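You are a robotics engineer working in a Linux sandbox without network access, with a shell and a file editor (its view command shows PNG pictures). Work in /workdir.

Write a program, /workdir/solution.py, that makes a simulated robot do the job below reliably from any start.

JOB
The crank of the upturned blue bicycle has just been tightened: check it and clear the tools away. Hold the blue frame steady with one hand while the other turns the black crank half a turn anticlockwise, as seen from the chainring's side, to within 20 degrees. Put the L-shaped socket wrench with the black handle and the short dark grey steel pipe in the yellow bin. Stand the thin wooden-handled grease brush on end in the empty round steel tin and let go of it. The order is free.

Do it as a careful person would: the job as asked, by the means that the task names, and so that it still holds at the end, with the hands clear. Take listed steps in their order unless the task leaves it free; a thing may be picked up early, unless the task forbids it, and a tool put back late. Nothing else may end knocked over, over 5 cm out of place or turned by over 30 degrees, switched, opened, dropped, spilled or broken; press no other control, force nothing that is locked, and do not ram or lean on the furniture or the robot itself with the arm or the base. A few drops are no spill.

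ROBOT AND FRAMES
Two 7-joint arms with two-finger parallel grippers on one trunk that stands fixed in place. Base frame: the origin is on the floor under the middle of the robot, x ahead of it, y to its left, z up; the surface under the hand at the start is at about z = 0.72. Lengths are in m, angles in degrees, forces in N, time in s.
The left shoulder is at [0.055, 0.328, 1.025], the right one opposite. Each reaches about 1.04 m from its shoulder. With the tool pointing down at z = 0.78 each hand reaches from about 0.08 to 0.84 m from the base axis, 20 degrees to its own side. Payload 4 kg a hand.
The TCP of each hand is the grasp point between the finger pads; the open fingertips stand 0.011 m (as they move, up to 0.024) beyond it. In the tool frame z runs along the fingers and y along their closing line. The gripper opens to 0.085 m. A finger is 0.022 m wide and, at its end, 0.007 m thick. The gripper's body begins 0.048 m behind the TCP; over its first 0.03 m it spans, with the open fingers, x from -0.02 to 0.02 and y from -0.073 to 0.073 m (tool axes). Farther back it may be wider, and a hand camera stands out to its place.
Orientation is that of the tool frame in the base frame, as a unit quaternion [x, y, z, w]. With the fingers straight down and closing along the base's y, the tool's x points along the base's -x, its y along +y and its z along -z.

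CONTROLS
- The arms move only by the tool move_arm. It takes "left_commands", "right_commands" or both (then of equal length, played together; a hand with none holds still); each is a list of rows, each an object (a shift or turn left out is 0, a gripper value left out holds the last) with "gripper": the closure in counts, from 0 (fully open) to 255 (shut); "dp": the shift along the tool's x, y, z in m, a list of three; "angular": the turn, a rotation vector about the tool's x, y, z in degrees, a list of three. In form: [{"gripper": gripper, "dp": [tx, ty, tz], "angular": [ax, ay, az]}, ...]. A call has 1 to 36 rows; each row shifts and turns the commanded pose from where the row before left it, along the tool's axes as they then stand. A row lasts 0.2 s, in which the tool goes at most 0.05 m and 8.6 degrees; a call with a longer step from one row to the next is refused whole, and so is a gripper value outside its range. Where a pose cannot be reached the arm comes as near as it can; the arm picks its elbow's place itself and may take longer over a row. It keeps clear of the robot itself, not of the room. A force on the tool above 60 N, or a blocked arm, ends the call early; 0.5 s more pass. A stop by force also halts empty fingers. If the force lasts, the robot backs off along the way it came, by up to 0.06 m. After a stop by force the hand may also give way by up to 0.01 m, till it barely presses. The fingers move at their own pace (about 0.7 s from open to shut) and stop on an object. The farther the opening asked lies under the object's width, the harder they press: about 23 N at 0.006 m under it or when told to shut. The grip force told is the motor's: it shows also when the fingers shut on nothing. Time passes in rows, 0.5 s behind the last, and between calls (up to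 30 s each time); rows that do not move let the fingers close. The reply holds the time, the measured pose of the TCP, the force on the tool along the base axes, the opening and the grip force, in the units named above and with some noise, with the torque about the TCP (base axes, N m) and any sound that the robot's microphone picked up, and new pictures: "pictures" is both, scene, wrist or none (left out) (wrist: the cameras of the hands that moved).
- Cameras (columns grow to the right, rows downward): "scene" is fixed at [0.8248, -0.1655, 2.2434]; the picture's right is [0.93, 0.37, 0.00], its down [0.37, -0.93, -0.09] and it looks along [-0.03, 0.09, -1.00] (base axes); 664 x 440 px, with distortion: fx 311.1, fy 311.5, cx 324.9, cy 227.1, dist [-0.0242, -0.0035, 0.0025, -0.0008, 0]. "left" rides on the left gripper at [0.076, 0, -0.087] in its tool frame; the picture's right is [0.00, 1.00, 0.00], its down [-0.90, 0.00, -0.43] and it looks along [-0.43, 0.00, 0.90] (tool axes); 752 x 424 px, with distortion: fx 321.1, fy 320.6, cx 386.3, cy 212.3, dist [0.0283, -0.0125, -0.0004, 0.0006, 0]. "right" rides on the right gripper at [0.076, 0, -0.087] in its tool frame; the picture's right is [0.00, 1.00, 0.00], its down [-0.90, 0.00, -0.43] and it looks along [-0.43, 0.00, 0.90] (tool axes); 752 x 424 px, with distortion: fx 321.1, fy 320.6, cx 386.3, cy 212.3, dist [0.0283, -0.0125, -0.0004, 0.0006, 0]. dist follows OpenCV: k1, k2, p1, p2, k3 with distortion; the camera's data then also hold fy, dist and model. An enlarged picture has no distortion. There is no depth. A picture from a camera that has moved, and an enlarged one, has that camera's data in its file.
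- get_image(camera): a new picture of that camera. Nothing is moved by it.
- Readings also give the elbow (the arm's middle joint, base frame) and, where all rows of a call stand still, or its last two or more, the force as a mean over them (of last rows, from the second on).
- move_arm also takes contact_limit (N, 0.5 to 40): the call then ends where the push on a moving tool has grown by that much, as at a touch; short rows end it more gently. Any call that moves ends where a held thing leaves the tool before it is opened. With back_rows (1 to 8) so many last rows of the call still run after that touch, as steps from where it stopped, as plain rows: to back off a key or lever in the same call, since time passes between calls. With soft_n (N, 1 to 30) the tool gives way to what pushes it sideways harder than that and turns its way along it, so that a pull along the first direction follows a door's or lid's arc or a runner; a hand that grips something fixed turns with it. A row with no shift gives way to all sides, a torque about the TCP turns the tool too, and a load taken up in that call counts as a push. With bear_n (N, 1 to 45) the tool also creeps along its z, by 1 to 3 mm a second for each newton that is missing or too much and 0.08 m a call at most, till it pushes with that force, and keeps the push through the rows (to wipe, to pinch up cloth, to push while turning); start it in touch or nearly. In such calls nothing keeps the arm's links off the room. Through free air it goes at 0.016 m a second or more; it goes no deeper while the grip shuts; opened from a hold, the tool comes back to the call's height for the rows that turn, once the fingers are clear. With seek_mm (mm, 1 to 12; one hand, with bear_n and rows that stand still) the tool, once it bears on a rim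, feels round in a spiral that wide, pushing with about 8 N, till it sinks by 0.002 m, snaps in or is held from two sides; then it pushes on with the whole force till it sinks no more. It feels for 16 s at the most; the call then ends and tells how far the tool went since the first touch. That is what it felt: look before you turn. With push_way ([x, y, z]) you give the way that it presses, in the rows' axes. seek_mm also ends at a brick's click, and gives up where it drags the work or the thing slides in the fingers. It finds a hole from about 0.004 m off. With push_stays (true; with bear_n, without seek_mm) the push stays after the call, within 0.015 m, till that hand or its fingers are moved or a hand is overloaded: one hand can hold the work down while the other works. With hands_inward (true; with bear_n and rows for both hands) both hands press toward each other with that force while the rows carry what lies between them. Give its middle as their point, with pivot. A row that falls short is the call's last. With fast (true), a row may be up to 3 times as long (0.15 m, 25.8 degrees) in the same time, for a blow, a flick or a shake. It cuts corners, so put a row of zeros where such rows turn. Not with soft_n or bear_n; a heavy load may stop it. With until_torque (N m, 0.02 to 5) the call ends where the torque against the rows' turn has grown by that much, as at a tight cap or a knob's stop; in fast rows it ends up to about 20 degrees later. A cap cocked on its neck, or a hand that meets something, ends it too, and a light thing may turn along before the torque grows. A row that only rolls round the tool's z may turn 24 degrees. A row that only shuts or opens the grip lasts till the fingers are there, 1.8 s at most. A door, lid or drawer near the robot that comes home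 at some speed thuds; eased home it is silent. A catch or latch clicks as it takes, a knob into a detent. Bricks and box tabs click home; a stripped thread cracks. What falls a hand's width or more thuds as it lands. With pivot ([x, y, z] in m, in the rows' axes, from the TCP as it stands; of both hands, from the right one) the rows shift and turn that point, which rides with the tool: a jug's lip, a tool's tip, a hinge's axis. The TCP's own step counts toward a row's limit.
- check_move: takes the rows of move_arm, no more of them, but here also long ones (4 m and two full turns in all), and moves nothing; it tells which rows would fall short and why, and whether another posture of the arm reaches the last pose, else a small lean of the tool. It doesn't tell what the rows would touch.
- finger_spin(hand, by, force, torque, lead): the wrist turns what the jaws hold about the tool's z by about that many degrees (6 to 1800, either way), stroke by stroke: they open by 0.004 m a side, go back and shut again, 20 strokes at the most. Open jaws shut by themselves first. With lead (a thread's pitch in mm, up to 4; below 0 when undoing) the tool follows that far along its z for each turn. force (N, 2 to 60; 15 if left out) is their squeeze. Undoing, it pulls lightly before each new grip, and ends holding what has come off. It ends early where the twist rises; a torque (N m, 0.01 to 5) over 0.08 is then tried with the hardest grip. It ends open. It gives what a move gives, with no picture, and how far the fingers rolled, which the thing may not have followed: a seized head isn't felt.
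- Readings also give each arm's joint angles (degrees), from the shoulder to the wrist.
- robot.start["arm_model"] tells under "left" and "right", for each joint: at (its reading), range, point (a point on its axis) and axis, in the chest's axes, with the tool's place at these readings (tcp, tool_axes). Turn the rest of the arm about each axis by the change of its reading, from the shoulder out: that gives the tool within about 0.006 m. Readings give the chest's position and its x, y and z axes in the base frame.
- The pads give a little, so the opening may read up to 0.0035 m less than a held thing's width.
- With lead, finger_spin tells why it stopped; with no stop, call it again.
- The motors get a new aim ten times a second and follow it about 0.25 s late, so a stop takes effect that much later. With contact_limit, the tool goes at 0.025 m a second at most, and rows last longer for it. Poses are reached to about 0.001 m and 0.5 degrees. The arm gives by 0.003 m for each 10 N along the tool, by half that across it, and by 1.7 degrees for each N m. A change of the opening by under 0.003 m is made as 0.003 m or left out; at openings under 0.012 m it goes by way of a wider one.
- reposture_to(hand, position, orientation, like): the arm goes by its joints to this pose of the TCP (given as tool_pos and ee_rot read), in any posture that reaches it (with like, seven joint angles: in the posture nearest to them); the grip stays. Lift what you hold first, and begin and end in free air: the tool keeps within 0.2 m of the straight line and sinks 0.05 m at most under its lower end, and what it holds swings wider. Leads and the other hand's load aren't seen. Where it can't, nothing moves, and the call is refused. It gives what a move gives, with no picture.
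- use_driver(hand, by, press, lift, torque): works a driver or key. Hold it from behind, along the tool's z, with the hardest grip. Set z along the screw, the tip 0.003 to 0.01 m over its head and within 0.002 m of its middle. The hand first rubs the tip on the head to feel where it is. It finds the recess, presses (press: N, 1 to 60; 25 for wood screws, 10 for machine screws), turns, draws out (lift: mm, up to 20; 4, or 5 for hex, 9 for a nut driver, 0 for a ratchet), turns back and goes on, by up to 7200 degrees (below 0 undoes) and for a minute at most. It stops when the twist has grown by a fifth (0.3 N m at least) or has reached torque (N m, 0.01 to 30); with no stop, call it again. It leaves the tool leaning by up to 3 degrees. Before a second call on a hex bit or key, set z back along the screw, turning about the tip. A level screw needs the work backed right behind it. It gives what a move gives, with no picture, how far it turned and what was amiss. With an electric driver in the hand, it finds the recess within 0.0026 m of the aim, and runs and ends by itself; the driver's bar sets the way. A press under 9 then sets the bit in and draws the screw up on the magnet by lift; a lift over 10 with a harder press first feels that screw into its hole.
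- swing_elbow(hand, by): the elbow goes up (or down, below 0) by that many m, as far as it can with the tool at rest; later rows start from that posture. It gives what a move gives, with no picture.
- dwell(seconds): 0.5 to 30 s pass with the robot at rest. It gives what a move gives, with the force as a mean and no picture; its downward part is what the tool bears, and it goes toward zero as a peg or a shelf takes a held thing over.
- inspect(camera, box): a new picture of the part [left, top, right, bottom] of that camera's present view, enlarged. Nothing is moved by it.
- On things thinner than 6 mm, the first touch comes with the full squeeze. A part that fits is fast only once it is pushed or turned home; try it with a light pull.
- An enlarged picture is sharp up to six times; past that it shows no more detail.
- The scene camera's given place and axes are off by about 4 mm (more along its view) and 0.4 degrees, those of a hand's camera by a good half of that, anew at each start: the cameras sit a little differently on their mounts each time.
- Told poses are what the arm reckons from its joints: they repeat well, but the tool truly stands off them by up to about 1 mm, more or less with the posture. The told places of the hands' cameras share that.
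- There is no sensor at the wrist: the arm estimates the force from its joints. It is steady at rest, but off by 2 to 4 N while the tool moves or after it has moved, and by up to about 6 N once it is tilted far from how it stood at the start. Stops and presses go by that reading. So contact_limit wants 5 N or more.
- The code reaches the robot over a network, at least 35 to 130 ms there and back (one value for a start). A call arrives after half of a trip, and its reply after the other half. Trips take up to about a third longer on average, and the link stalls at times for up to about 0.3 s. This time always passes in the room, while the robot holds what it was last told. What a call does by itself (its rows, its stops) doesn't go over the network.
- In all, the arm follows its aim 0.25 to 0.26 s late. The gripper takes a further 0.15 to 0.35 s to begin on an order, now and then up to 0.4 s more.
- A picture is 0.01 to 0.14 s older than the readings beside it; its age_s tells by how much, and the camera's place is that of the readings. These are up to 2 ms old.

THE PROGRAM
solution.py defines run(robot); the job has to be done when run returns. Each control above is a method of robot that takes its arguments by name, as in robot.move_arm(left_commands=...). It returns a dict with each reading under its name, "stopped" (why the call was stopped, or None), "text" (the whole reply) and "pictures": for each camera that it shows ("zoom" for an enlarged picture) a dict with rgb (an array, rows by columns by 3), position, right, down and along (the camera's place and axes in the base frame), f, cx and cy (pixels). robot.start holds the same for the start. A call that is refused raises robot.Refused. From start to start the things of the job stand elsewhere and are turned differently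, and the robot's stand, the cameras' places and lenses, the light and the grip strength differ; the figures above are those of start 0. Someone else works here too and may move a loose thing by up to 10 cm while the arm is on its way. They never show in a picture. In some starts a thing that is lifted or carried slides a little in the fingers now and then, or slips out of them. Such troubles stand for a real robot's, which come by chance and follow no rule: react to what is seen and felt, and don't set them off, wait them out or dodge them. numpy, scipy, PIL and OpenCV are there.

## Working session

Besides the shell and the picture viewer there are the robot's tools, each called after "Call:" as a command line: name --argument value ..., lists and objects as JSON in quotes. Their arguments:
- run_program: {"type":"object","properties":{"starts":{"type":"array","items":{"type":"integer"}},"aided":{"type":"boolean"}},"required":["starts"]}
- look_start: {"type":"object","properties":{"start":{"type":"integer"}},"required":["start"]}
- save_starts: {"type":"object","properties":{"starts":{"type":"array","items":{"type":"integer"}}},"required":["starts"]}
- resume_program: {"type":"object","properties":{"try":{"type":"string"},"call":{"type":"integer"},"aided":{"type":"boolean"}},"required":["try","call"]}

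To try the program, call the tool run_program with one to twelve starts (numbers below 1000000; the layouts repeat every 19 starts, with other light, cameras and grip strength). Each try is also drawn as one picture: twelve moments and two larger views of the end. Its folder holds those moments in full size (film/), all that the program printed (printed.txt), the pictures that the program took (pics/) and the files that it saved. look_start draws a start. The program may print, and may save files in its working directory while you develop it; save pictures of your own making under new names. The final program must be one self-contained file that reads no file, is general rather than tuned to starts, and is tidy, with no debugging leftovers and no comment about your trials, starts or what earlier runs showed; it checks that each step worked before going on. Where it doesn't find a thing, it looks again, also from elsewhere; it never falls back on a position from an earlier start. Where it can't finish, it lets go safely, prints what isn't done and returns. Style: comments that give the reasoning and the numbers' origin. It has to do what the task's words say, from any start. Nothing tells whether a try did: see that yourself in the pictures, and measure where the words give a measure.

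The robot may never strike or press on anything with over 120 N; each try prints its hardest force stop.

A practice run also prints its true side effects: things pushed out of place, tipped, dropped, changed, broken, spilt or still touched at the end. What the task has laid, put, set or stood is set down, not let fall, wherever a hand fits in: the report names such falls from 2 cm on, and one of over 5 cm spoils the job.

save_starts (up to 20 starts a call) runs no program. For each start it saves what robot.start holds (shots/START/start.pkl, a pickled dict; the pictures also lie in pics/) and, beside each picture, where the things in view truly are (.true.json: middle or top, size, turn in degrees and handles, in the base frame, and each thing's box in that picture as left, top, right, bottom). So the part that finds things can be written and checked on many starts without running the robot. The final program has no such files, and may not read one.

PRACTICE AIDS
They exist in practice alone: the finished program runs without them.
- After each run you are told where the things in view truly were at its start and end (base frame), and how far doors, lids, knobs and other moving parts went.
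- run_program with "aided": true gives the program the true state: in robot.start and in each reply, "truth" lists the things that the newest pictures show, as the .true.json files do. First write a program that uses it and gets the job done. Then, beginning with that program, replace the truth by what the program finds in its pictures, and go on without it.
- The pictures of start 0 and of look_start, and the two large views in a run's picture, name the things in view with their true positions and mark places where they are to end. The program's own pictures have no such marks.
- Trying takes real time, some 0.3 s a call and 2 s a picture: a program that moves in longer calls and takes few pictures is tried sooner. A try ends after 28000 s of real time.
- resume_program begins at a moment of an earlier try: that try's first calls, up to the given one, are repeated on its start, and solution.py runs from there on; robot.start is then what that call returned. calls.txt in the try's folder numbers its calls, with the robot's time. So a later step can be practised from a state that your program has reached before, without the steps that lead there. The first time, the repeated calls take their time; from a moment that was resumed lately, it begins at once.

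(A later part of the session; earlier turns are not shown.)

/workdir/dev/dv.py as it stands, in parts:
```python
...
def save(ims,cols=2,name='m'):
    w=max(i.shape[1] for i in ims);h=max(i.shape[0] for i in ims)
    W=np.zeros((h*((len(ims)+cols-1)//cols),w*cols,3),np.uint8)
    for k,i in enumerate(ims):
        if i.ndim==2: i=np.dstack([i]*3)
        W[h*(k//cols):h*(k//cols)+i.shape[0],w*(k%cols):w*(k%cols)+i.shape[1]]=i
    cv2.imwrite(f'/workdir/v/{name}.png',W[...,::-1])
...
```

Call:
run_program --starts '[1,6,8]' --aided true

```text
start 1: the program ran to its end; ended at 297 s after 139 calls; force stops 0; side effects: none; picture: runs/007_start1/film.png
truly, at the start (base frame, m): bicycle frame middle [0.969, 0.11, 1.018], turned -90.0 degrees; crank middle [0.914, 0.061, 1.289], turned to -0.5 degrees (shut 0.0, open 360.0); socket wrench middle [0.753, -0.122, 0.73], turned -168.0 degrees; spares bin middle [0.447, 0.428, 0.782], turned 165.0 degrees; steel pipe middle [0.797, -0.184, 0.732], turned -157.0 degrees; grease brush middle [0.496, -0.09, 0.727], turned -147.0 degrees; open tin middle [0.304, -0.306, 0.757], turned -25.0 degrees
truly, at the end (base frame, m): bicycle frame middle [0.969, 0.11, 1.018], turned -90.0 degrees; crank middle [0.91, 0.083, 1.277], turned to 181.5 degrees (shut 0.0, open 360.0); socket wrench middle [0.463, 0.42, 0.734], turned 72.0 degrees; spares bin middle [0.447, 0.428, 0.782], turned 165.0 degrees; steel pipe middle [0.493, 0.432, 0.736], turned -104.0 degrees; grease brush middle [0.28, -0.331, 0.806], turned 52.0 degrees; open tin middle [0.304, -0.306, 0.757], turned -25.0 degrees; black bicycle middle [0.516, 0.876, 1.161], turned -90.0 degrees; pedal middle [0.363, -0.741, 0.73],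 turned -10.0 degrees
truly, parts that move: crank turns from 0 (shut) to 360 (open) degrees: -0.5 at the start, -1.9 to 181.5 on the way, 181.5 at the end; chain turns from -100 (shut) to 100 (open) degrees: 4.4 at the start, 4.4 to 4.6 on the way, 4.6 at the end; rear derailleur turns from -14 (shut) to 14 (open) degrees: -0.4 at the start, -1 to -0.4 on the way, -1 at the end; chain turns from -100 (shut) to 100 (open) degrees: 4.4 at the start, 4.4 to 4.6 on the way, 4.6 at the end; chain turns from -100 (shut) to 100 (open) degrees: -7.9 at the start, -7.9 to -7.4 on the way, -7.4 at the end; chain turns from -100 (shut) to 100 (open) degrees: 13.7 at the start, 13.7 to 13.7 on the way, 13.7 at the end; chain turns from -100 (shut) to 100 (open) degrees: 8.6 at the start, 8.6 to 8.9 on the way, 8.9 at the end; chain turns from -100 (shut) to 100 (open) degrees: 3.9 at the start, 3.6 to 3.9 on the way, 3.6 at the end
 1.0004] q 23 55 -16 33 -7 102 113 F [0.7, -1.5, 1.3] o 0.0129 
   #120 t=272 move l n=31 [0.3024, -0.3087, 0.9996] q 48 51 1 59 -58 77 -73 F [-1.6, -0.6, 3.2] o 0.0129 
   #121 t=273 move l n=2 [0.3024, -0.308, 0.961] q 47 54 0 62 -59 74 -70 F [-1.2, -1.6, 3.4] o 0.0129 
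  view 26 carry<stand_in_tin | wrench [0.463, 0.42, 0.734] y72 t90 | bin [0.447, 0.428, 0.782] y165 t0 | pipe [0.493, 0.432, 0.736] y-104 t0 | brush [0.295, -0.314, 0.914] y49 t77 | tin [0.304, -0.306, 0.757] y-25 t0
   HOLD grease brush off [0.4 0.9 0.7] z [0.831, 0.996] expected [np.float64(0.829), np.float64(0.999)]
  view 27 watch<carry | wrench [0.463, 0.42, 0.734] y72 t90 | bin [0.447, 0.428, 0.782] y165 t0 | pipe [0.493, 0.432, 0.736] y-104 t0 | brush [0.295, -0.314, 0.913] y49 t77 | tin [0.304, -0.306, 0.757] y-25 t0
   #124 t=278 move l n=5 cl [0.287, -0.3229, 0.8534] q 49 63 -1 64 -62 67 -60 F [-1.4, -1.3, 7.4] o 0.0129 
  view 28 stand_in_tin<clear_away | wrench [0.463, 0.42, 0.734] y72 t90 | bin [0.447, 0.428, 0.782] y165 t0 | pipe [0.493, 0.432, 0.736] y-104 t0 | brush [0.28, -0.329, 0.806] y49 t76 | tin [0.304, -0.306, 0.757] y-25 t0
   #126 t=280 move l n=1 [0.288, -0.322, 0.8503] q 49 63 -1 65 -62 66 -60 F [-1.2, -2.1, 4.8] o 0.0203 
   #127 t=281 move l n=1 [0.2881, -0.3223, 0.8514] q 49 63 -1 65 -62 66 -60 F [-0.9, -2.0, 4.7] o 0.0504 
   #128 t=282 move l n=4 [0.3334, -0.2767, 0.8975] q 43 58 0 64 -59 73 -61 F [0.0, -1.4, 3.8] o 0.0504 
   #129 t=284 move l n=3 [0.334, -0.2769, 0.9979] q 44 51 2 59 -58 80 -71 F [-1.6, -2.6, 3.6] o 0.0504 
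  view 29 stand_in_tin<clear_away | wrench [0.463, 0.42, 0.734] y72 t90 | bin [0.447, 0.428, 0.782] y165 t0 | pipe [0.493, 0.432, 0.736] y-104 t0 | brush [0.28, -0.331, 0.806] y52 t75 | tin [0.304, -0.306, 0.757] y-25 t0
   #131 t=285 move l n=1 [0.3339, -0.2771, 0.9982] q 44 51 2 59 -58 80 -71 F [-1.7, -2.7, 4.3] o 0.0851 
   #132 t=288 repo l n=0 [0.2927, -0.2745, 0.99] q 57 52 -1 40 -24 90 -62 F [0.1, -2.4, 0.9] o 0.0851 
   #133 t=290 repo l n=0 [0.252, -0.2734, 0.9826] q 73 43 -5 55 10 76 -46 F [0.6, 0.6, 2.3] o 0.0851 
  view 30 look_down<clear_away | wrench [0.463, 0.42, 0.734] y72 t90 | bin [0.447, 0.428, 0.782] y165 t0 | pipe [0.493, 0.432, 0.736] y-104 t0 | brush [0.28, -0.331, 0.806] y52 t75 | tin [0.304, -0.306, 0.757] y-25 t0
   #135 t=293 repo l n=0 [0.2907, 0.1387, 1.0612] q 35 -1 -9 105 5 75 -29 F [1.4, -0.1, -0.5] o 0.0851 
   #136 t=297 repo l n=0 [0.33, 0.55, 1.1403] q -37 4 2 84 0 91 40 F [1.4, -1.5, 0.1] o 0.0851

start 6: the program ran to its end; ended at 414 s after 212 calls; force stops 0; side effects: none; picture: runs/007_start6/film.png
truly, at the start (base frame, m): bicycle frame middle [0.969, 0.06, 1.018], turned -90.0 degrees; crank middle [0.914, 0.011, 1.289], turned to -0.5 degrees (shut 0.0, open 360.0); socket wrench middle [0.753, -0.172, 0.73], turned -168.0 degrees; spares bin middle [0.315, 0.044, 0.782], turned 91.0 degrees; steel pipe middle [0.797, -0.234, 0.732], turned -157.0 degrees; grease brush middle [0.286, -0.38, 0.727], turned 44.0 degrees; open tin middle [0.575, -0.12, 0.757], turned -60.0 degrees
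truly, at the end (base frame, m): bicycle frame middle [0.969, 0.06, 1.018], turned -90.0 degrees; crank middle [0.91, 0.033, 1.278], turned to 180.7 degrees (shut 0.0, open 360.0); socket wrench middle [0.318, 0.059, 0.734], turned -178.0 degrees; spares bin middle [0.315, 0.044, 0.782], turned 91.0 degrees; steel pipe middle [0.323, 0.055, 0.746], turned -6.0 degrees; grease brush middle [0.604, -0.1, 0.805], turned -138.0 degrees; open tin middle [0.576, -0.119, 0.757], turned -61.0 degrees
truly, parts that move: crank turns from 0 (shut) to 360 (open) degrees: -0.5 at the start, -1.1 to 180.7 on the way, 180.7 at the end; lower fork legs slides from 0 (shut) to 35 (open) mm: 0.5 at the start, 0.3 to 0.5 on the way, 0.3 at the end; rear derailleur turns from -14 (shut) to 14 (open) degrees: -0.4 at the start, -0.4 to -0.4 on the way, -0.4 at the end; chain turns from -100 (shut) to 100 (open) degrees: 13.7 at the start, 13.7 to 13.7 on the way, 13.7 at the end; chain turns from -100 (shut) to 100 (open) degrees: 3.9 at the start, 3.6 to 3.9 on the way, 3.6 at the end; chain turns from -100 (shut) to 100 (open) degrees: -7.9 at the start, -7.9 to -7.9 on the way, -7.9 at the end; chain turns from -100 (shut) to 100 (open) degrees: 4.4 at the start, 4.4 to 4.6 on the way, 4.6 at the end; chain turns from -100 (shut) to 100 (open) degrees: -3.3 at the start, -3.9 to -3.3 on the way, -3.9 at the end
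 70 58 18 54 41 74 77 F [1.5, -0.2, 2.5] o 0.0124 
  view 43 carry<stand_in_tin | wrench [0.318, 0.059, 0.734] y-178 t90 | bin [0.315, 0.044, 0.782] y91 t0 | pipe [0.323, 0.055, 0.746] y-6 t115 | brush [0.588, -0.113, 0.913] y-148 t76 | tin [0.575, -0.12, 0.757] y-60 t0
   HOLD grease brush off [ 1.   0.6 -0.9] z [0.831, 0.996] expected [np.float64(0.828), np.float64(0.999)]
  view 44 watch<carry | wrench [0.318, 0.059, 0.734] y-178 t90 | bin [0.315, 0.044, 0.782] y91 t0 | pipe [0.323, 0.055, 0.746] y-6 t115 | brush [0.588, -0.113, 0.913] y-148 t76 | tin [0.575, -0.12, 0.757] y-60 t0
   #195 t=392 move l n=5 cl [0.5969, -0.1078, 0.8544] q 68 66 19 58 43 65 68 F [-0.8, 0.4, 4.0] o 0.0124 
  view 45 stand_in_tin<clear_away | wrench [0.318, 0.059, 0.734] y-178 t90 | bin [0.315, 0.044, 0.782] y91 t0 | pipe [0.323, 0.055, 0.746] y-6 t115 | brush [0.607, -0.103, 0.806] y-148 t76 | tin [0.576, -0.119, 0.758] y-60 t1
   #197 t=394 move l n=1 [0.5969, -0.1077, 0.8545] q 68 66 18 58 43 65 69 F [-0.4, -0.4, 0.1] o 0.0204 
   #198 t=396 move l n=1 [0.5969, -0.1077, 0.8545] q 68 66 18 58 43 65 69 F [-0.2, -0.3, 0.0] o 0.0492 
   #199 t=397 move l n=4 [0.5379, -0.1403, 0.8951] q 73 63 17 56 41 73 69 F [-0.8, -0.7, 1.0] o 0.0492 
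   #200 t=398 move l n=1 [0.5394, -0.1412, 0.8978] q 73 63 17 55 41 74 70 F [-0.7, -1.1, -0.3] o 0.0492 
   #201 t=399 move l n=3 [0.5386, -0.1418, 0.9989] q 73 57 17 49 42 82 78 F [1.2, -0.7, 0.4] o 0.0492 
   #202 t=400 move l n=1 [0.5396, -0.1407, 0.9964] q 73 56 17 50 42 81 78 F [0.8, -1.4, 1.3] o 0.0492 
  view 46 stand_in_tin<clear_away | wrench [0.318, 0.059, 0.734] y-178 t90 | bin [0.315, 0.044, 0.782] y91 t0 | pipe [0.323, 0.055, 0.746] y-6 t115 | brush [0.604, -0.1, 0.805] y-138 t73 | tin [0.576, -0.119, 0.757] y-61 t0
   #204 t=402 move l n=1 [0.5389, -0.1401, 0.9969] q 73 56 17 50 42 81 78 F [1.3, -2.6, 0.6] o 0.0853 
   #205 t=405 repo l n=0 [0.5281, -0.1202, 0.9903] q 60 50 8 47 22 83 27 F [1.3, 0.7, -0.2] o 0.0853 
   #206 t=408 repo l n=0 [0.5173, -0.1002, 0.9826] q 45 40 0 60 4 71 -27 F [-0.8, 0.4, -1.9] o 0.0853 
  view 47 look_down<clear_away | wrench [0.318, 0.059, 0.734] y-178 t90 | bin [0.315, 0.044, 0.782] y91 t0 | pipe [0.323, 0.055, 0.746] y-6 t115 | brush [0.604, -0.1, 0.805] y-138 t73 | tin [0.576, -0.119, 0.757] y-61 t0
   #208 t=411 repo l n=0 [0.4229, 0.2257, 1.0611] q 15 7 -3 96 3 73 -10 F [-1.1, 0.1, -0.7] o 0.0853 
   #209 t=414 repo l n=0 [0.3299, 0.55, 1.1395] q -32 4 8 85 0 91 40 F [-1.9, 0.7, -1.1] o 0.0853

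start 8: the program ran to its end; ended at 367 s after 194 calls; force stops 0; side effects: none; picture: runs/007_start8/film.png
truly, at the start (base frame, m): bicycle frame middle [1.019, 0.06, 1.018], turned -90.0 degrees; crank middle [0.964, 0.011, 1.289], turned to -0.5 degrees (shut 0.0, open 360.0); socket wrench middle [0.803, -0.172, 0.73], turned -168.0 degrees; spares bin middle [0.536, 0.377, 0.782], turned -82.0 degrees; steel pipe middle [0.847, -0.234, 0.732], turned -157.0 degrees; grease brush middle [0.382, -0.243, 0.727], turned -83.0 degrees; open tin middle [0.454, -0.032, 0.757], turned 175.0 degrees
truly, at the end (base frame, m): bicycle frame middle [1.019, 0.06, 1.018], turned -90.0 degrees; crank middle [0.96, 0.033, 1.278], turned to 180.8 degrees (shut 0.0, open 360.0); socket wrench middle [0.534, 0.362, 0.734], turned 8.0 degrees; spares bin middle [0.536, 0.378, 0.782], turned -82.0 degrees; steel pipe middle [0.52, 0.433, 0.736], turned -172.0 degrees; grease brush middle [0.434, -0.003, 0.806], turned -52.0 degrees; open tin middle [0.454, -0.032, 0.757], turned 174.0 degrees; black bicycle middle [0.566, 0.826, 1.161], turned -90.0 degrees
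truly, parts that move: crank turns from 0 (shut) to 360 (open) degrees: -0.5 at the start, -1.4 to 180.8 on the way, 180.8 at the end; chain turns from -100 (shut) to 100 (open) degrees: 4.4 at the start, 4.4 to 4.6 on the way, 4.6 at the end; chain turns from -100 (shut) to 100 (open) degrees: 3.9 at the start, 3.6 to 3.9 on the way, 3.6 at the end; chain turns from -100 (shut) to 100 (open) degrees: -3.3 at the start, -4 to -3.3 on the way, -4 at the end; chain turns from -100 (shut) to 100 (open) degrees: 8.6 at the start, 8.6 to 8.8 on the way, 8.8 at the end; chain turns from -100 (shut) to 100 (open) degrees: 13.7 at the start, 13.7 to 13.7 on the way, 13.7 at the end; chain turns from -100 (shut) to 100 (open) degrees: -7.2 at the start, -7.2 to -7.2 on the way, -7.2 at the end; chain turns from -100 (shut) to 100 (open) degrees: -7.9 at the start, -7.9 to -7.9 on the way, -7.9 at the end
1 87 -51 F [-1.0, -0.4, 2.3] o 0.0125 
   #174 t=344 move r n=2 [0.4522, -0.0283, 0.9644] q 21 38 16 88 -52 84 -47 F [-1.9, -1.4, 1.5] o 0.0125 
  view 37 carry<stand_in_tin | wrench [0.534, 0.362, 0.734] y8 t90 | bin [0.536, 0.378, 0.782] y-82 t0 | pipe [0.52, 0.433, 0.736] y-172 t90 | brush [0.446, -0.019, 0.914] y-59 t77 | tin [0.454, -0.032, 0.757] y175 t0
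   HOLD grease brush off [-0.1 -0.8 -1.4] z [0.831, 0.997] expected [np.float64(0.828), np.float64(0.999)]
  view 38 watch<carry | wrench [0.534, 0.362, 0.734] y8 t90 | bin [0.536, 0.378, 0.782] y-82 t0 | pipe [0.52, 0.433, 0.736] y-172 t90 | brush [0.446, -0.019, 0.914] y-59 t77 | tin [0.454, -0.032, 0.757] y175 t0
   #177 t=350 move r n=5 cl [0.442, -0.011, 0.8565] q 22 48 12 93 -57 73 -37 F [-2.7, -2.4, 3.8] o 0.0125 
  view 39 stand_in_tin<clear_away | wrench [0.534, 0.362, 0.734] y8 t90 | bin [0.536, 0.378, 0.782] y-82 t0 | pipe [0.52, 0.433, 0.736] y-172 t90 | brush [0.436, -0.002, 0.806] y-59 t77 | tin [0.454, -0.031, 0.758] y174 t0
   #179 t=351 move r n=1 [0.4418, -0.011, 0.854] q 21 48 12 94 -57 73 -37 F [-2.4, -2.0, 1.5] o 0.0205 
   #180 t=352 move r n=1 [0.4419, -0.011, 0.8541] q 21 48 12 94 -57 73 -37 F [-2.2, -2.1, 1.3] o 0.0492 
   #181 t=354 move r n=5 [0.4716, -0.0624, 0.9103] q 17 44 16 88 -52 83 -40 F [-2.3, 0.9, 0.6] o 0.0492 
   #182 t=355 move r n=3 [0.4716, -0.061, 1.0109] q 17 36 16 81 -50 92 -51 F [-0.7, -1.8, 0.3] o 0.0492 
   #183 t=356 move r n=1 [0.4705, -0.0626, 1.0085] q 17 37 16 81 -50 92 -50 F [-1.8, -1.0, 1.9] o 0.0492 
  view 40 stand_in_tin<clear_away | wrench [0.534, 0.362, 0.734] y8 t90 | bin [0.536, 0.378, 0.782] y-82 t0 | pipe [0.52, 0.433, 0.736] y-172 t90 | brush [0.434, -0.003, 0.806] y-52 t76 | tin [0.454, -0.032, 0.757] y174 t0
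   #185 t=357 move r n=1 [0.4706, -0.0626, 1.0084] q 17 37 16 81 -50 92 -50 F [-1.7, -1.1, 1.6] o 0.0851 
   #186 t=361 repo r n=0 [0.395, -0.0496, 0.9824] q 42 16 -1 101 5 55 -29 F [-0.5, -1.4, -0.1] o 0.0851 
  view 41 look_down<clear_away | wrench [0.534, 0.362, 0.734] y8 t90 | bin [0.536, 0.378, 0.782] y-82 t0 | pipe [0.52, 0.433, 0.736] y-172 t90 | brush [0.434, -0.003, 0.806] y-52 t76 | tin [0.454, -0.032, 0.757] y174 t0
   #188 t=363 repo r n=0 [0.3623, -0.3005, 1.0612] q 11 -3 3 107 3 72 -1 F [-0.1, -1.3, -0.2] o 0.0851 
   #189 t=366 repo r n=0 [0.3293, -0.5508, 1.1402] q -33 4 7 85 0 91 40 F [-1.9, -0.5, -0.3] o 0.0851 
   #190 t=367 move r n=1 [0.3296, -0.5504, 1.1399] q -33 4 7 85 0 91 40 F [-1.6, -0.6, -0.3] o 0.0851
```

```bash
cd /workdir; for s in 1 6 8; do echo "== $s"; grep -n "Trying\|HOLD\|^crank\|stopped\|refused" runs/007_start$s/printed.txt | sed 's/np.float64//g' | cut -c1-170; done; grep "view" runs/007_start6/printed.txt | sed -n 17,36p | cut -c1-220
```

```text
== 1
13:   #refused reposture_to it found no way there; nothing moved
37:   #refused reposture_to it found no way there; nothing moved
40:   #refused reposture_to it found no way there; nothing moved
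43:crank 25.5 207.4
66:   HOLD socket wrench off [ 0.8 -0.1  0.1] z [0.759, 0.781] expected [(0.759), (0.781)]
71:   HOLD socket wrench off [ 0.  -0.4  0.7] z [0.87, 0.897] expected [(0.869), (0.897)]
90:   #84 t=203 move r n=2 cl [0.7884, -0.1867, 0.7515] q 6 61 -5 68 -6 26 20 F [-2.3, 0.9, 4.2] o 0.0367 stopped in row 2 (right hand): the force on the tool changed by 
94:   HOLD steel pipe off [-0.2  2.9  0.2] z [0.759, 0.785] expected [(0.759), (0.784)]
100:   HOLD steel pipe off [ 0.6  3.3 -2.5] z [0.865, 0.909] expected [(0.875), (0.901)]
102:   #94 t=223 move r n=4 cl [0.475, 0.4272, 0.7575] q 69 78 6 30 18 44 2 F [1.0, 0.3, 0.0] o 0.0248 stopped in row 4 (right hand): the force on the tool changed by as 
126:   HOLD grease brush off [-0.3 -0.2  0.1] z [0.76, 0.776] expected [(0.759), (0.776)]
132:   HOLD grease brush off [0.4 0.9 0.7] z [0.831, 0.996] expected [(0.829), (0.999)]
== 6
10:   #refused reposture_to it found no way there; nothing moved
13:   #refused reposture_to it found no way there; nothing moved
36:   #refused reposture_to it found no way there; nothing moved
39:crank 25.5 206.6
62:   HOLD socket wrench off [-0.3 -0.2  1.1] z [0.76, 0.781] expected [(0.759), (0.781)]
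66:   HOLD socket wrench off [-0.5 -1.   0.1] z [0.869, 0.898] expected [(0.869), (0.896)]
88:   HOLD steel pipe off [-0.3  0.2  0.6] z [0.759, 0.784] expected [(0.759), (0.784)]
92:   HOLD steel pipe off [-1.1  0.2 -0.2] z [0.875, 0.908] expected [(0.878), (0.904)]
94:   #86 t=204 move r n=4 cl [0.3316, 0.0723, 0.7614] q 8 62 -50 102 24 32 126 F [0.0, -2.1, -1.6] o 0.0248 stopped in row 4 (right hand): the force on the tool changed 
113:Trying again: the grease brush lies 0.060 m and 5 degrees off the plan.
125:Trying again: the grease brush lies 0.031 m and 2 degrees off the plan.
138:   HOLD grease brush off [ 0.1 -1.2 -0.5] z [0.757, 0.776] expected [(0.759), (0.776)]
140:   #129 t=275 move l n=16 [0.3275, -0.2608, 0.9049] q 66 51 3 53 -5 73 34 F [-1.7, 1.2, -1.1] o 0.0 stopped in row 6 (left hand): the held thing left the tool; the co
141:Trying again: the grease brush left the fingers.
161:   HOLD grease brush off [ 0.3 -1.2 -0.2] z [0.758, 0.777] expected [(0.759), (0.776)]
163:   #150 t=315 move l n=12 [0.3501, -0.2316, 0.9053] q 67 47 10 61 -8 68 6 F [-1.5, 0.1, -2.3] o 0.0 stopped in row 8 (left hand): the held thing left the tool; the co
164:Trying again: the grease brush left the fingers.
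181:   #167 t=345 move l n=4 [0.4063, -0.1516, 0.7878] q 37 62 -17 59 -5 70 118 F [-2.1, 1.0, -1.7] o 0.0 stopped in row 4 (left hand): the held thing left the tool; the 
182:Trying again: the grease brush left the fingers.
204:   HOLD grease brush off [ 0.9  0.9 -0.4] z [0.759, 0.776] expected [(0.759), (0.776)]
210:   HOLD grease brush off [ 1.   0.6 -0.9] z [0.831, 0.996] expected [(0.828), (0.999)]
== 8
10:   #refused reposture_to it found no way there; nothing moved
13:   #refused reposture_to it found no way there; nothing moved
36:   #refused reposture_to it found no way there; nothing moved
39:   #refused reposture_to it found no way there; nothing moved
42:crank 25.5 206.8
64:   HOLD socket wrench off [ 0.1  0.  -0.1] z [0.759, 0.78] expected [(0.759), (0.781)]
87:   HOLD socket wrench off [-0.4 -0.8 -0.6] z [0.761, 0.782] expected [(0.761), (0.782)]
92:   HOLD socket wrench off [-0.5 -0.1 -1.6] z [0.863, 0.898] expected [(0.869), (0.896)]
116:   HOLD steel pipe off [ 0.  -0.9 -0.3] z [0.759, 0.784] expected [(0.76), (0.785)]
120:   HOLD steel pipe off [ 0.4 -0.3 -3.9] z [0.87, 0.905] expected [(0.879), (0.904)]
122:   #112 t=252 move r n=4 cl [0.5177, 0.4014, 0.7757] q 65 72 15 42 -9 33 -56 F [0.0, -0.7, -1.7] o 0.0248 stopped in row 4 (right hand): the force on the tool changed
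144:   HOLD grease brush off [ 0.6 -1.3 -1.4] z [0.757, 0.775] expected [(0.759), (0.776)]
145:   #134 t=281 move r n=5 [0.3698, -0.1475, 0.9055] q 76 35 40 103 4 65 -123 F [0.2, -1.4, -0.7] o 0.0 stopped in row 5 (right hand): the held thing left the tool; the
146:Trying again: the grease brush left the fingers.
164:   HOLD grease brush off [ 1.2 -1.3 -0.5] z [0.758, 0.776] expected [(0.759), (0.776)]
165:   #152 t=309 move r n=5 [0.3142, -0.042, 0.8594] q 86 40 32 100 5 61 -127 F [0.3, -0.9, -0.6] o 0.0 stopped in row 4 (right hand): the held thing left the tool; the 
166:Trying again: the grease brush left the fingers.
185:   HOLD grease brush off [ 0.3 -0.7 -0.6] z [0.757, 0.775] expected [(0.758), (0.775)]
191:   HOLD grease brush off [-0.1 -0.8 -1.4] z [0.831, 0.997] expected [(0.828), (0.999)]
  view 17 watch<take | wrench [0.318, 0.059, 0.734] y-178 t90 | bin [0.315, 0.044, 0.782] y91 t0 | pipe [0.797, -0.234, 0.732] y-157 t0 | brush [0.286, -0.38, 0.727] y44 t0 | tin [0.575, -0.12, 0.757] y-60 t0
  view 18 take<clear_away | wrench [0.318, 0.059, 0.734] y-178 t90 | bin [0.315, 0.044, 0.782] y91 t0 | pipe [0.797, -0.234, 0.772] y-157 t0 | brush [0.286, -0.38, 0.727] y44 t0 | tin [0.575, -0.12, 0.757] y-60 t0
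  view 19 carry<lay_in_bin | wrench [0.318, 0.059, 0.734] y-178 t90 | bin [0.315, 0.044, 0.782] y91 t0 | pipe [0.325, 0.078, 0.891] y1 t24 | brush [0.286, -0.38, 0.727] y44 t0 | tin [0.575, -0.12, 0.757] y-60 t0
  view 20 watch<carry | wrench [0.318, 0.059, 0.734] y-178 t90 | bin [0.315, 0.044, 0.782] y91 t0 | pipe [0.326, 0.078, 0.891] y1 t24 | brush [0.286, -0.38, 0.727] y44 t0 | tin [0.575, -0.12, 0.757] y-60 t0
  view 21 lay_in_bin<clear_away | wrench [0.318, 0.059, 0.734] y-178 t90 | bin [0.315, 0.044, 0.782] y91 t0 | pipe [0.325, 0.078, 0.749] y-2 t25 | brush [0.286, -0.38, 0.727] y44 t0 | tin [0.575, -0.12, 0.757] y-60 t0
  view 22 look_down<clear_away | wrench [0.318, 0.059, 0.734] y-178 t90 | bin [0.315, 0.044, 0.782] y91 t0 | pipe [0.323, 0.055, 0.746] y-6 t115 | brush [0.286, -0.38, 0.727] y44 t0 | tin [0.575, -0.12, 0.757] y-60 t0
  view 23 watch<take | wrench [0.318, 0.059, 0.734] y-178 t90 | bin [0.315, 0.044, 0.782] y91 t0 | pipe [0.323, 0.055, 0.746] y-6 t115 | brush [0.286, -0.38, 0.727] y44 t0 | tin [0.575, -0.12, 0.757] y-60 t0
  view 24 watch<take | wrench [0.318, 0.059, 0.734] y-178 t90 | bin [0.315, 0.044, 0.782] y91 t0 | pipe [0.323, 0.055, 0.746] y-6 t115 | brush [0.286, -0.352, 0.727] y47 t21 | tin [0.575, -0.12, 0.757] y-60 t0
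  view 25 watch<take | wrench [0.318, 0.059, 0.734] y-178 t90 | bin [0.315, 0.044, 0.782] y91 t0 | pipe [0.323, 0.055, 0.746] y-6 t115 | brush [0.286, -0.322, 0.727] y48 t16 | tin [0.575, -0.12, 0.757] y-60 t0
  view 26 watch<take | wrench [0.318, 0.059, 0.734] y-178 t90 | bin [0.315, 0.044, 0.782] y91 t0 | pipe [0.323, 0.055, 0.746] y-6 t115 | brush [0.285, -0.32, 0.727] y49 t12 | tin [0.575, -0.12, 0.757] y-60 t0
  view 27 watch<take | wrench [0.318, 0.059, 0.734] y-178 t90 | bin [0.315, 0.044, 0.782] y91 t0 | pipe [0.323, 0.055, 0.746] y-6 t115 | brush [0.288, -0.289, 0.727] y51 t19 | tin [0.575, -0.12, 0.757] y-60 t0
  view 28 watch<take | wrench [0.318, 0.059, 0.734] y-178 t90 | bin [0.315, 0.044, 0.782] y91 t0 | pipe [0.323, 0.055, 0.746] y-6 t115 | brush [0.288, -0.289, 0.727] y51 t19 | tin [0.575, -0.12, 0.757] y-60 t0
  view 29 watch<take | wrench [0.318, 0.059, 0.734] y-178 t90 | bin [0.315, 0.044, 0.782] y91 t0 | pipe [0.323, 0.055, 0.746] y-6 t115 | brush [0.288, -0.289, 0.727] y51 t19 | tin [0.575, -0.12, 0.757] y-60 t0
  view 30 watch<take | wrench [0.318, 0.059, 0.734] y-178 t90 | bin [0.315, 0.044, 0.782] y91 t0 | pipe [0.323, 0.055, 0.746] y-6 t115 | brush [0.288, -0.289, 0.727] y51 t19 | tin [0.575, -0.12, 0.757] y-60 t0
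  view 31 take<clear_away | wrench [0.318, 0.059, 0.734] y-178 t90 | bin [0.315, 0.044, 0.782] y91 t0 | pipe [0.323, 0.055, 0.746] y-6 t115 | brush [0.289, -0.29, 0.767] y51 t15 | tin [0.575, -0.12, 0.757] y-60 t0
  view 32 look_down<locate | wrench [0.318, 0.059, 0.734] y-178 t90 | bin [0.315, 0.044, 0.782] y91 t0 | pipe [0.323, 0.055, 0.746] y-6 t115 | brush [0.264, -0.309, 0.727] y62 t21 | tin [0.575, -0.12, 0.757] y-60 t0
  view 33 watch<take | wrench [0.318, 0.059, 0.734] y-178 t90 | bin [0.315, 0.044, 0.782] y91 t0 | pipe [0.323, 0.055, 0.746] y-6 t115 | brush [0.264, -0.309, 0.727] y62 t21 | tin [0.575, -0.12, 0.757] y-60 t0
  view 34 watch<take | wrench [0.318, 0.059, 0.734] y-178 t90 | bin [0.315, 0.044, 0.782] y91 t0 | pipe [0.323, 0.055, 0.746] y-6 t115 | brush [0.264, -0.309, 0.727] y62 t21 | tin [0.575, -0.12, 0.757] y-60 t0
  view 35 take<clear_away | wrench [0.318, 0.059, 0.734] y-178 t90 | bin [0.315, 0.044, 0.782] y91 t0 | pipe [0.323, 0.055, 0.746] y-6 t115 | brush [0.265, -0.309, 0.767] y62 t15 | tin [0.575, -0.12, 0.757] y-60 t0
  view 36 look_down<locate | wrench [0.318, 0.059, 0.734] y-178 t90 | bin [0.315, 0.044, 0.782] y91 t0 | pipe [0.323, 0.055, 0.746] y-6 t115 | brush [0.365, -0.165, 0.727] y-162 t16 | tin [0.575, -0.12, 0.757] y-60 t0
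```

View /workdir/runs/007_start6/film.png

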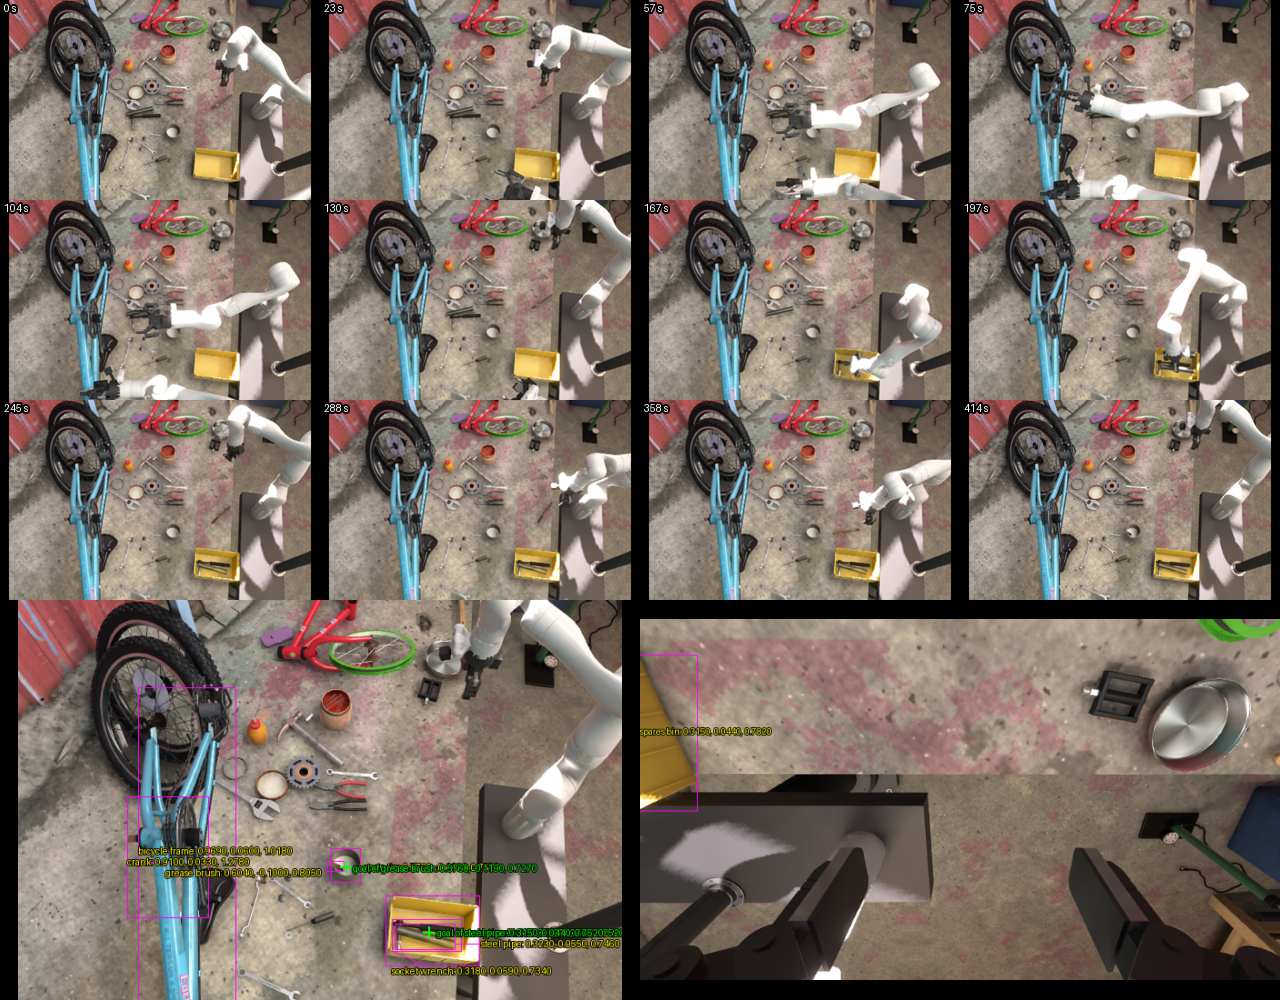

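```bash
cd /workdir && sed -n 1,48p runs/007_start8/printed.txt | grep -v "^  view" | cut -c1-120; sed -n 139,146p runs/007_start8/printed.txt | cut -c1-420; grep -n "grip\|ripper" runs/007_start8/calls.txt | head -3; sed -n 130,138p runs/007_start8/calls.txt | cut -c1-300
```

```text
   #1 t=9 repo l n=0 [0.3733, 0.3358, 1.1297] q -15 0 -13 91 0 89 2 F [-0.2, -0.2, 0.6] o 0.0851 
   #2 t=17 repo r n=0 [0.3744, -0.3361, 1.1298] q -16 0 -14 91 0 89 1 F [0.2, -1.2, 0.9] o 0.0851 
   #3 t=20 repo l n=0 [0.4687, 0.2828, 1.2275] q -36 -7 -12 96 -43 74 50 F [-1.8, -2.0, -1.6] o 0.0851 
   #4 t=23 repo l n=0 [0.5635, 0.2312, 1.3252] q -41 -16 -31 109 -79 30 76 F [0.2, -1.5, -0.3] o 0.0851 
   #6 t=27 repo r n=0 [0.4693, -0.2832, 1.2276] q -32 -7 -9 96 -42 73 50 F [-0.5, -0.9, 0.3] o 0.0851 
   #7 t=30 repo r n=0 [0.5637, -0.2311, 1.3251] q -42 -16 -31 109 -79 30 76 F [0.3, -0.9, -0.2] o 0.0851 
   #9 t=34 repo r n=0 [0.6472, -0.1938, 1.297] q 23 8 -14 100 -84 -50 69 F [2.2, -2.4, -1.4] o 0.0851 
   #refused reposture_to it found no way there; nothing moved
   #10 t=42 repo r n=0 [0.815, -0.1206, 1.241] q 12 40 25 76 59 -66 -64 F [0.0, -0.9, 0.9] o 0.0851 
   #refused reposture_to it found no way there; nothing moved
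   #12 t=49 repo r n=0 [0.7899, -0.0086, 1.2465] q 39 31 11 84 -43 -30 33 F [0.8, -2.4, -0.9] o 0.0851 
   #14 t=52 repo l n=0 [0.6553, 0.2401, 1.2265] q 2 6 -22 105 -90 -31 106 F [0.3, -0.5, -0.6] o 0.0851 
   #15 t=56 repo l n=0 [0.748, 0.2491, 1.1269] q 12 33 -10 112 -35 -63 83 F [0.2, -1.6, -0.4] o 0.0851 
   #16 t=57 move l n=2 [0.8166, 0.2615, 1.1267] q 10 38 -8 100 -33 -55 85 F [-0.1, -1.2, -0.9] o 0.0851 
   #18 t=58 move l n=2 [0.896, 0.276, 1.1275] q 8 45 -5 84 -32 -45 87 F [-0.6, -1.7, -1.2] o 0.0851 
   #19 t=62 move l n=2 cl [0.9641, 0.2875, 1.1273] q 7 53 -4 67 -35 -36 92 F [-0.6, -1.5, -0.2] o 0.0851 
   #20 t=64 move l n=1 [0.9644, 0.2877, 1.1273] q 7 53 -4 67 -35 -36 92 F [-4.3, 0.8, 0.2] o 0.0508 
   #21 t=65 move r n=1 [0.79, -0.0087, 1.2464] q 38 31 10 85 -41 -30 32 F [0.5, -1.3, -0.7] o 0.0502 
   #22 t=69 repo r n=0 [0.7923, -0.033, 1.2674] q 18 30 -14 86 -30 -33 -21 F [0.8, -1.5, 0.6] o 0.0502 
   #23 t=72 repo r n=0 [0.7944, -0.0576, 1.2874] q 0 34 -40 87 -28 -41 -68 F [1.7, -1.6, -0.3] o 0.0502 
   #24 t=75 repo r n=0 [0.7963, -0.0815, 1.3082] q -9 44 -66 86 -30 -58 -110 F [0.5, -1.5, -0.2] o 0.0505 
   #25 t=79 repo r n=0 [0.7987, -0.1064, 1.3291] q 0 42 -59 78 -41 -67 -171 F [0.1, -2.0, -2.5] o 0.0505 
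   #26 t=80 move r n=4 [0.9068, -0.0733, 1.3233] q 10 55 -55 49 -39 -55 -160 F [1.6, -1.3, 0.5] o 0.0505 
   #27 t=83 move r n=2 cl [0.956, -0.0786, 1.3297] q 14 61 -54 31 -42 -45 -151 F [0.6, -2.5, -1.2] o 0.0505 
   #28 t=84 move r n=1 [0.9562, -0.0788, 1.3289] q 14 61 -55 31 -42 -45 -151 F [0.2, -1.6, -1.1] o 0.0195 
   #29 t=92 move r n=36 [0.9219, 0.1177, 1.3181] q 28 56 0 28 -48 -1 -61 F [5.1, 0.2, 1.5] o 0.0195 
   #30 t=95 move r n=12 [0.9228, 0.1127, 1.2364] q 32 56 18 31 -33 12 -47 F [-0.3, -4.2, 1.9] o 0.0195 
   #31 t=97 move r n=1 [0.923, 0.1132, 1.2351] q 32 56 18 31 -33 12 -47 F [0.1, -1.8, -0.1] o 0.0502 
   #32 t=98 move r n=6 [0.7641, 0.0859, 1.237] q 33 31 1 79 -28 -14 -40 F [1.4, -1.7, 0.1] o 0.0502 
   #33 t=100 move r n=1 [0.764, 0.0862, 1.2369] q 33 31 1 79 -28 -14 -40 F [0.8, -1.0, 0.9] o 0.0851 
   #refused reposture_to it found no way there; nothing moved
   #34 t=105 repo r n=0 [0.8148, -0.1202, 1.241] q 12 40 25 77 59 -66 -64 F [0.0, -1.3, 0.0] o 0.0851 
   #refused reposture_to it found no way there; nothing moved
   #36 t=111 repo r n=0 [0.7897, -0.0093, 1.2464] q 38 31 10 85 -42 -30 32 F [0.8, -1.5, -1.0] o 0.0851 
crank 25.5 206.8
   #38 t=113 move l n=1 [0.9645, 0.2874, 1.1276] q 7 53 -4 67 -35 -36 92 F [1.3, -1.6, -1.3] o 0.0851 
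   #39 t=114 move l n=6 [0.7472, 0.2499, 1.1281] q 13 32 -8 112 -34 -62 82 F [0.2, -1.8, -1.9] o 0.0851 
   #40 t=118 repo r n=0 [0.6362, -0.1892, 1.2106] q 54 2 39 107 22 9 -18 F [1.1, -0.2, -0.6] o 0.0851 
   #41 t=122 repo r n=0 [0.4835, -0.3691, 1.1755] q -9 -8 1 100 -8 56 27 F [0.5, -2.1, 0.3] o 0.0851 
   #42 t=125 repo r n=0 [0.3295, -0.5504, 1.1401] q -36 4 4 84 0 91 40 F [1.0, -0.8, -0.6] o 0.0851 
   #43 t=130 repo l n=0 [0.6184, 0.2361, 1.1423] q -50 9 -56 120 37 -12 3 F [0.0, -2.2, -1.2] o 0.0851 
   #129 t=275 move r n=1 [0.3731, -0.1738, 0.7865] q 70 47 35 111 0 45 -124 F [0.2, -2.1, -0.2] o 0.0251 
   #130 t=277 move r n=2 cl [0.376, -0.1967, 0.747] q 66 51 33 114 -1 37 -122 F [0.8, -1.0, -1.1] o 0.0251 
   #131 t=278 move r n=1 [0.3761, -0.1967, 0.7475] q 66 51 33 114 -1 37 -122 F [0.9, -1.2, -0.2] o 0.0129 
   #132 t=280 move r n=4 [0.3767, -0.1959, 0.7879] q 68 46 36 114 1 43 -122 F [0.5, -2.1, -0.8] o 0.0125 
  view 28 take<clear_away | wrench [0.534, 0.362, 0.734] y8 t90 | bin [0.536, 0.378, 0.782] y-82 t0 | pipe [0.52, 0.433, 0.736] y-172 t90 | brush [0.381, -0.243, 0.766] y-83 t9 | tin [0.454, -0.032, 0.757] y175 t0
   HOLD grease brush off [ 0.6 -1.3 -1.4] z [0.757, 0.775] expected [np.float64(0.759), np.float64(0.776)]
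   #134 t=281 move r n=5 [0.3698, -0.1475, 0.9055] q 76 35 40 103 4 65 -123 F [0.2, -1.4, -0.7] o 0.0 stopped in row 5 (right hand): the held thing left the tool; the commanded pose is now the measured one
Trying again: the grease brush left the fingers.
130 277.0 s move_arm
131 278.2 s move_arm
132 279.6 s move_arm
133 279.7 s get_image
134 281.2 s move_arm
135 283.0 s move_arm
136 283.8 s move_arm
137 287.0 s reposture_to
138 290.3 s reposture_to
```

```bash
cd /workdir && cat >> dev/dv.py <<'E'
def V(run,start,n):
    return pickle.load(open(f'/workdir/runs/{run:03d}_start{start}/v{n:03d}.pkl','rb'))
E
python3 - <<'E'
import sys; sys.path.insert(0,'dev')
from dv import *
save([V(7,s,n)['pic']['rgb'] for s,n in ((8,27),(8,28),(6,31),(8,37),(1,25),(1,26))],2)
E
```

```text
(no output)
```

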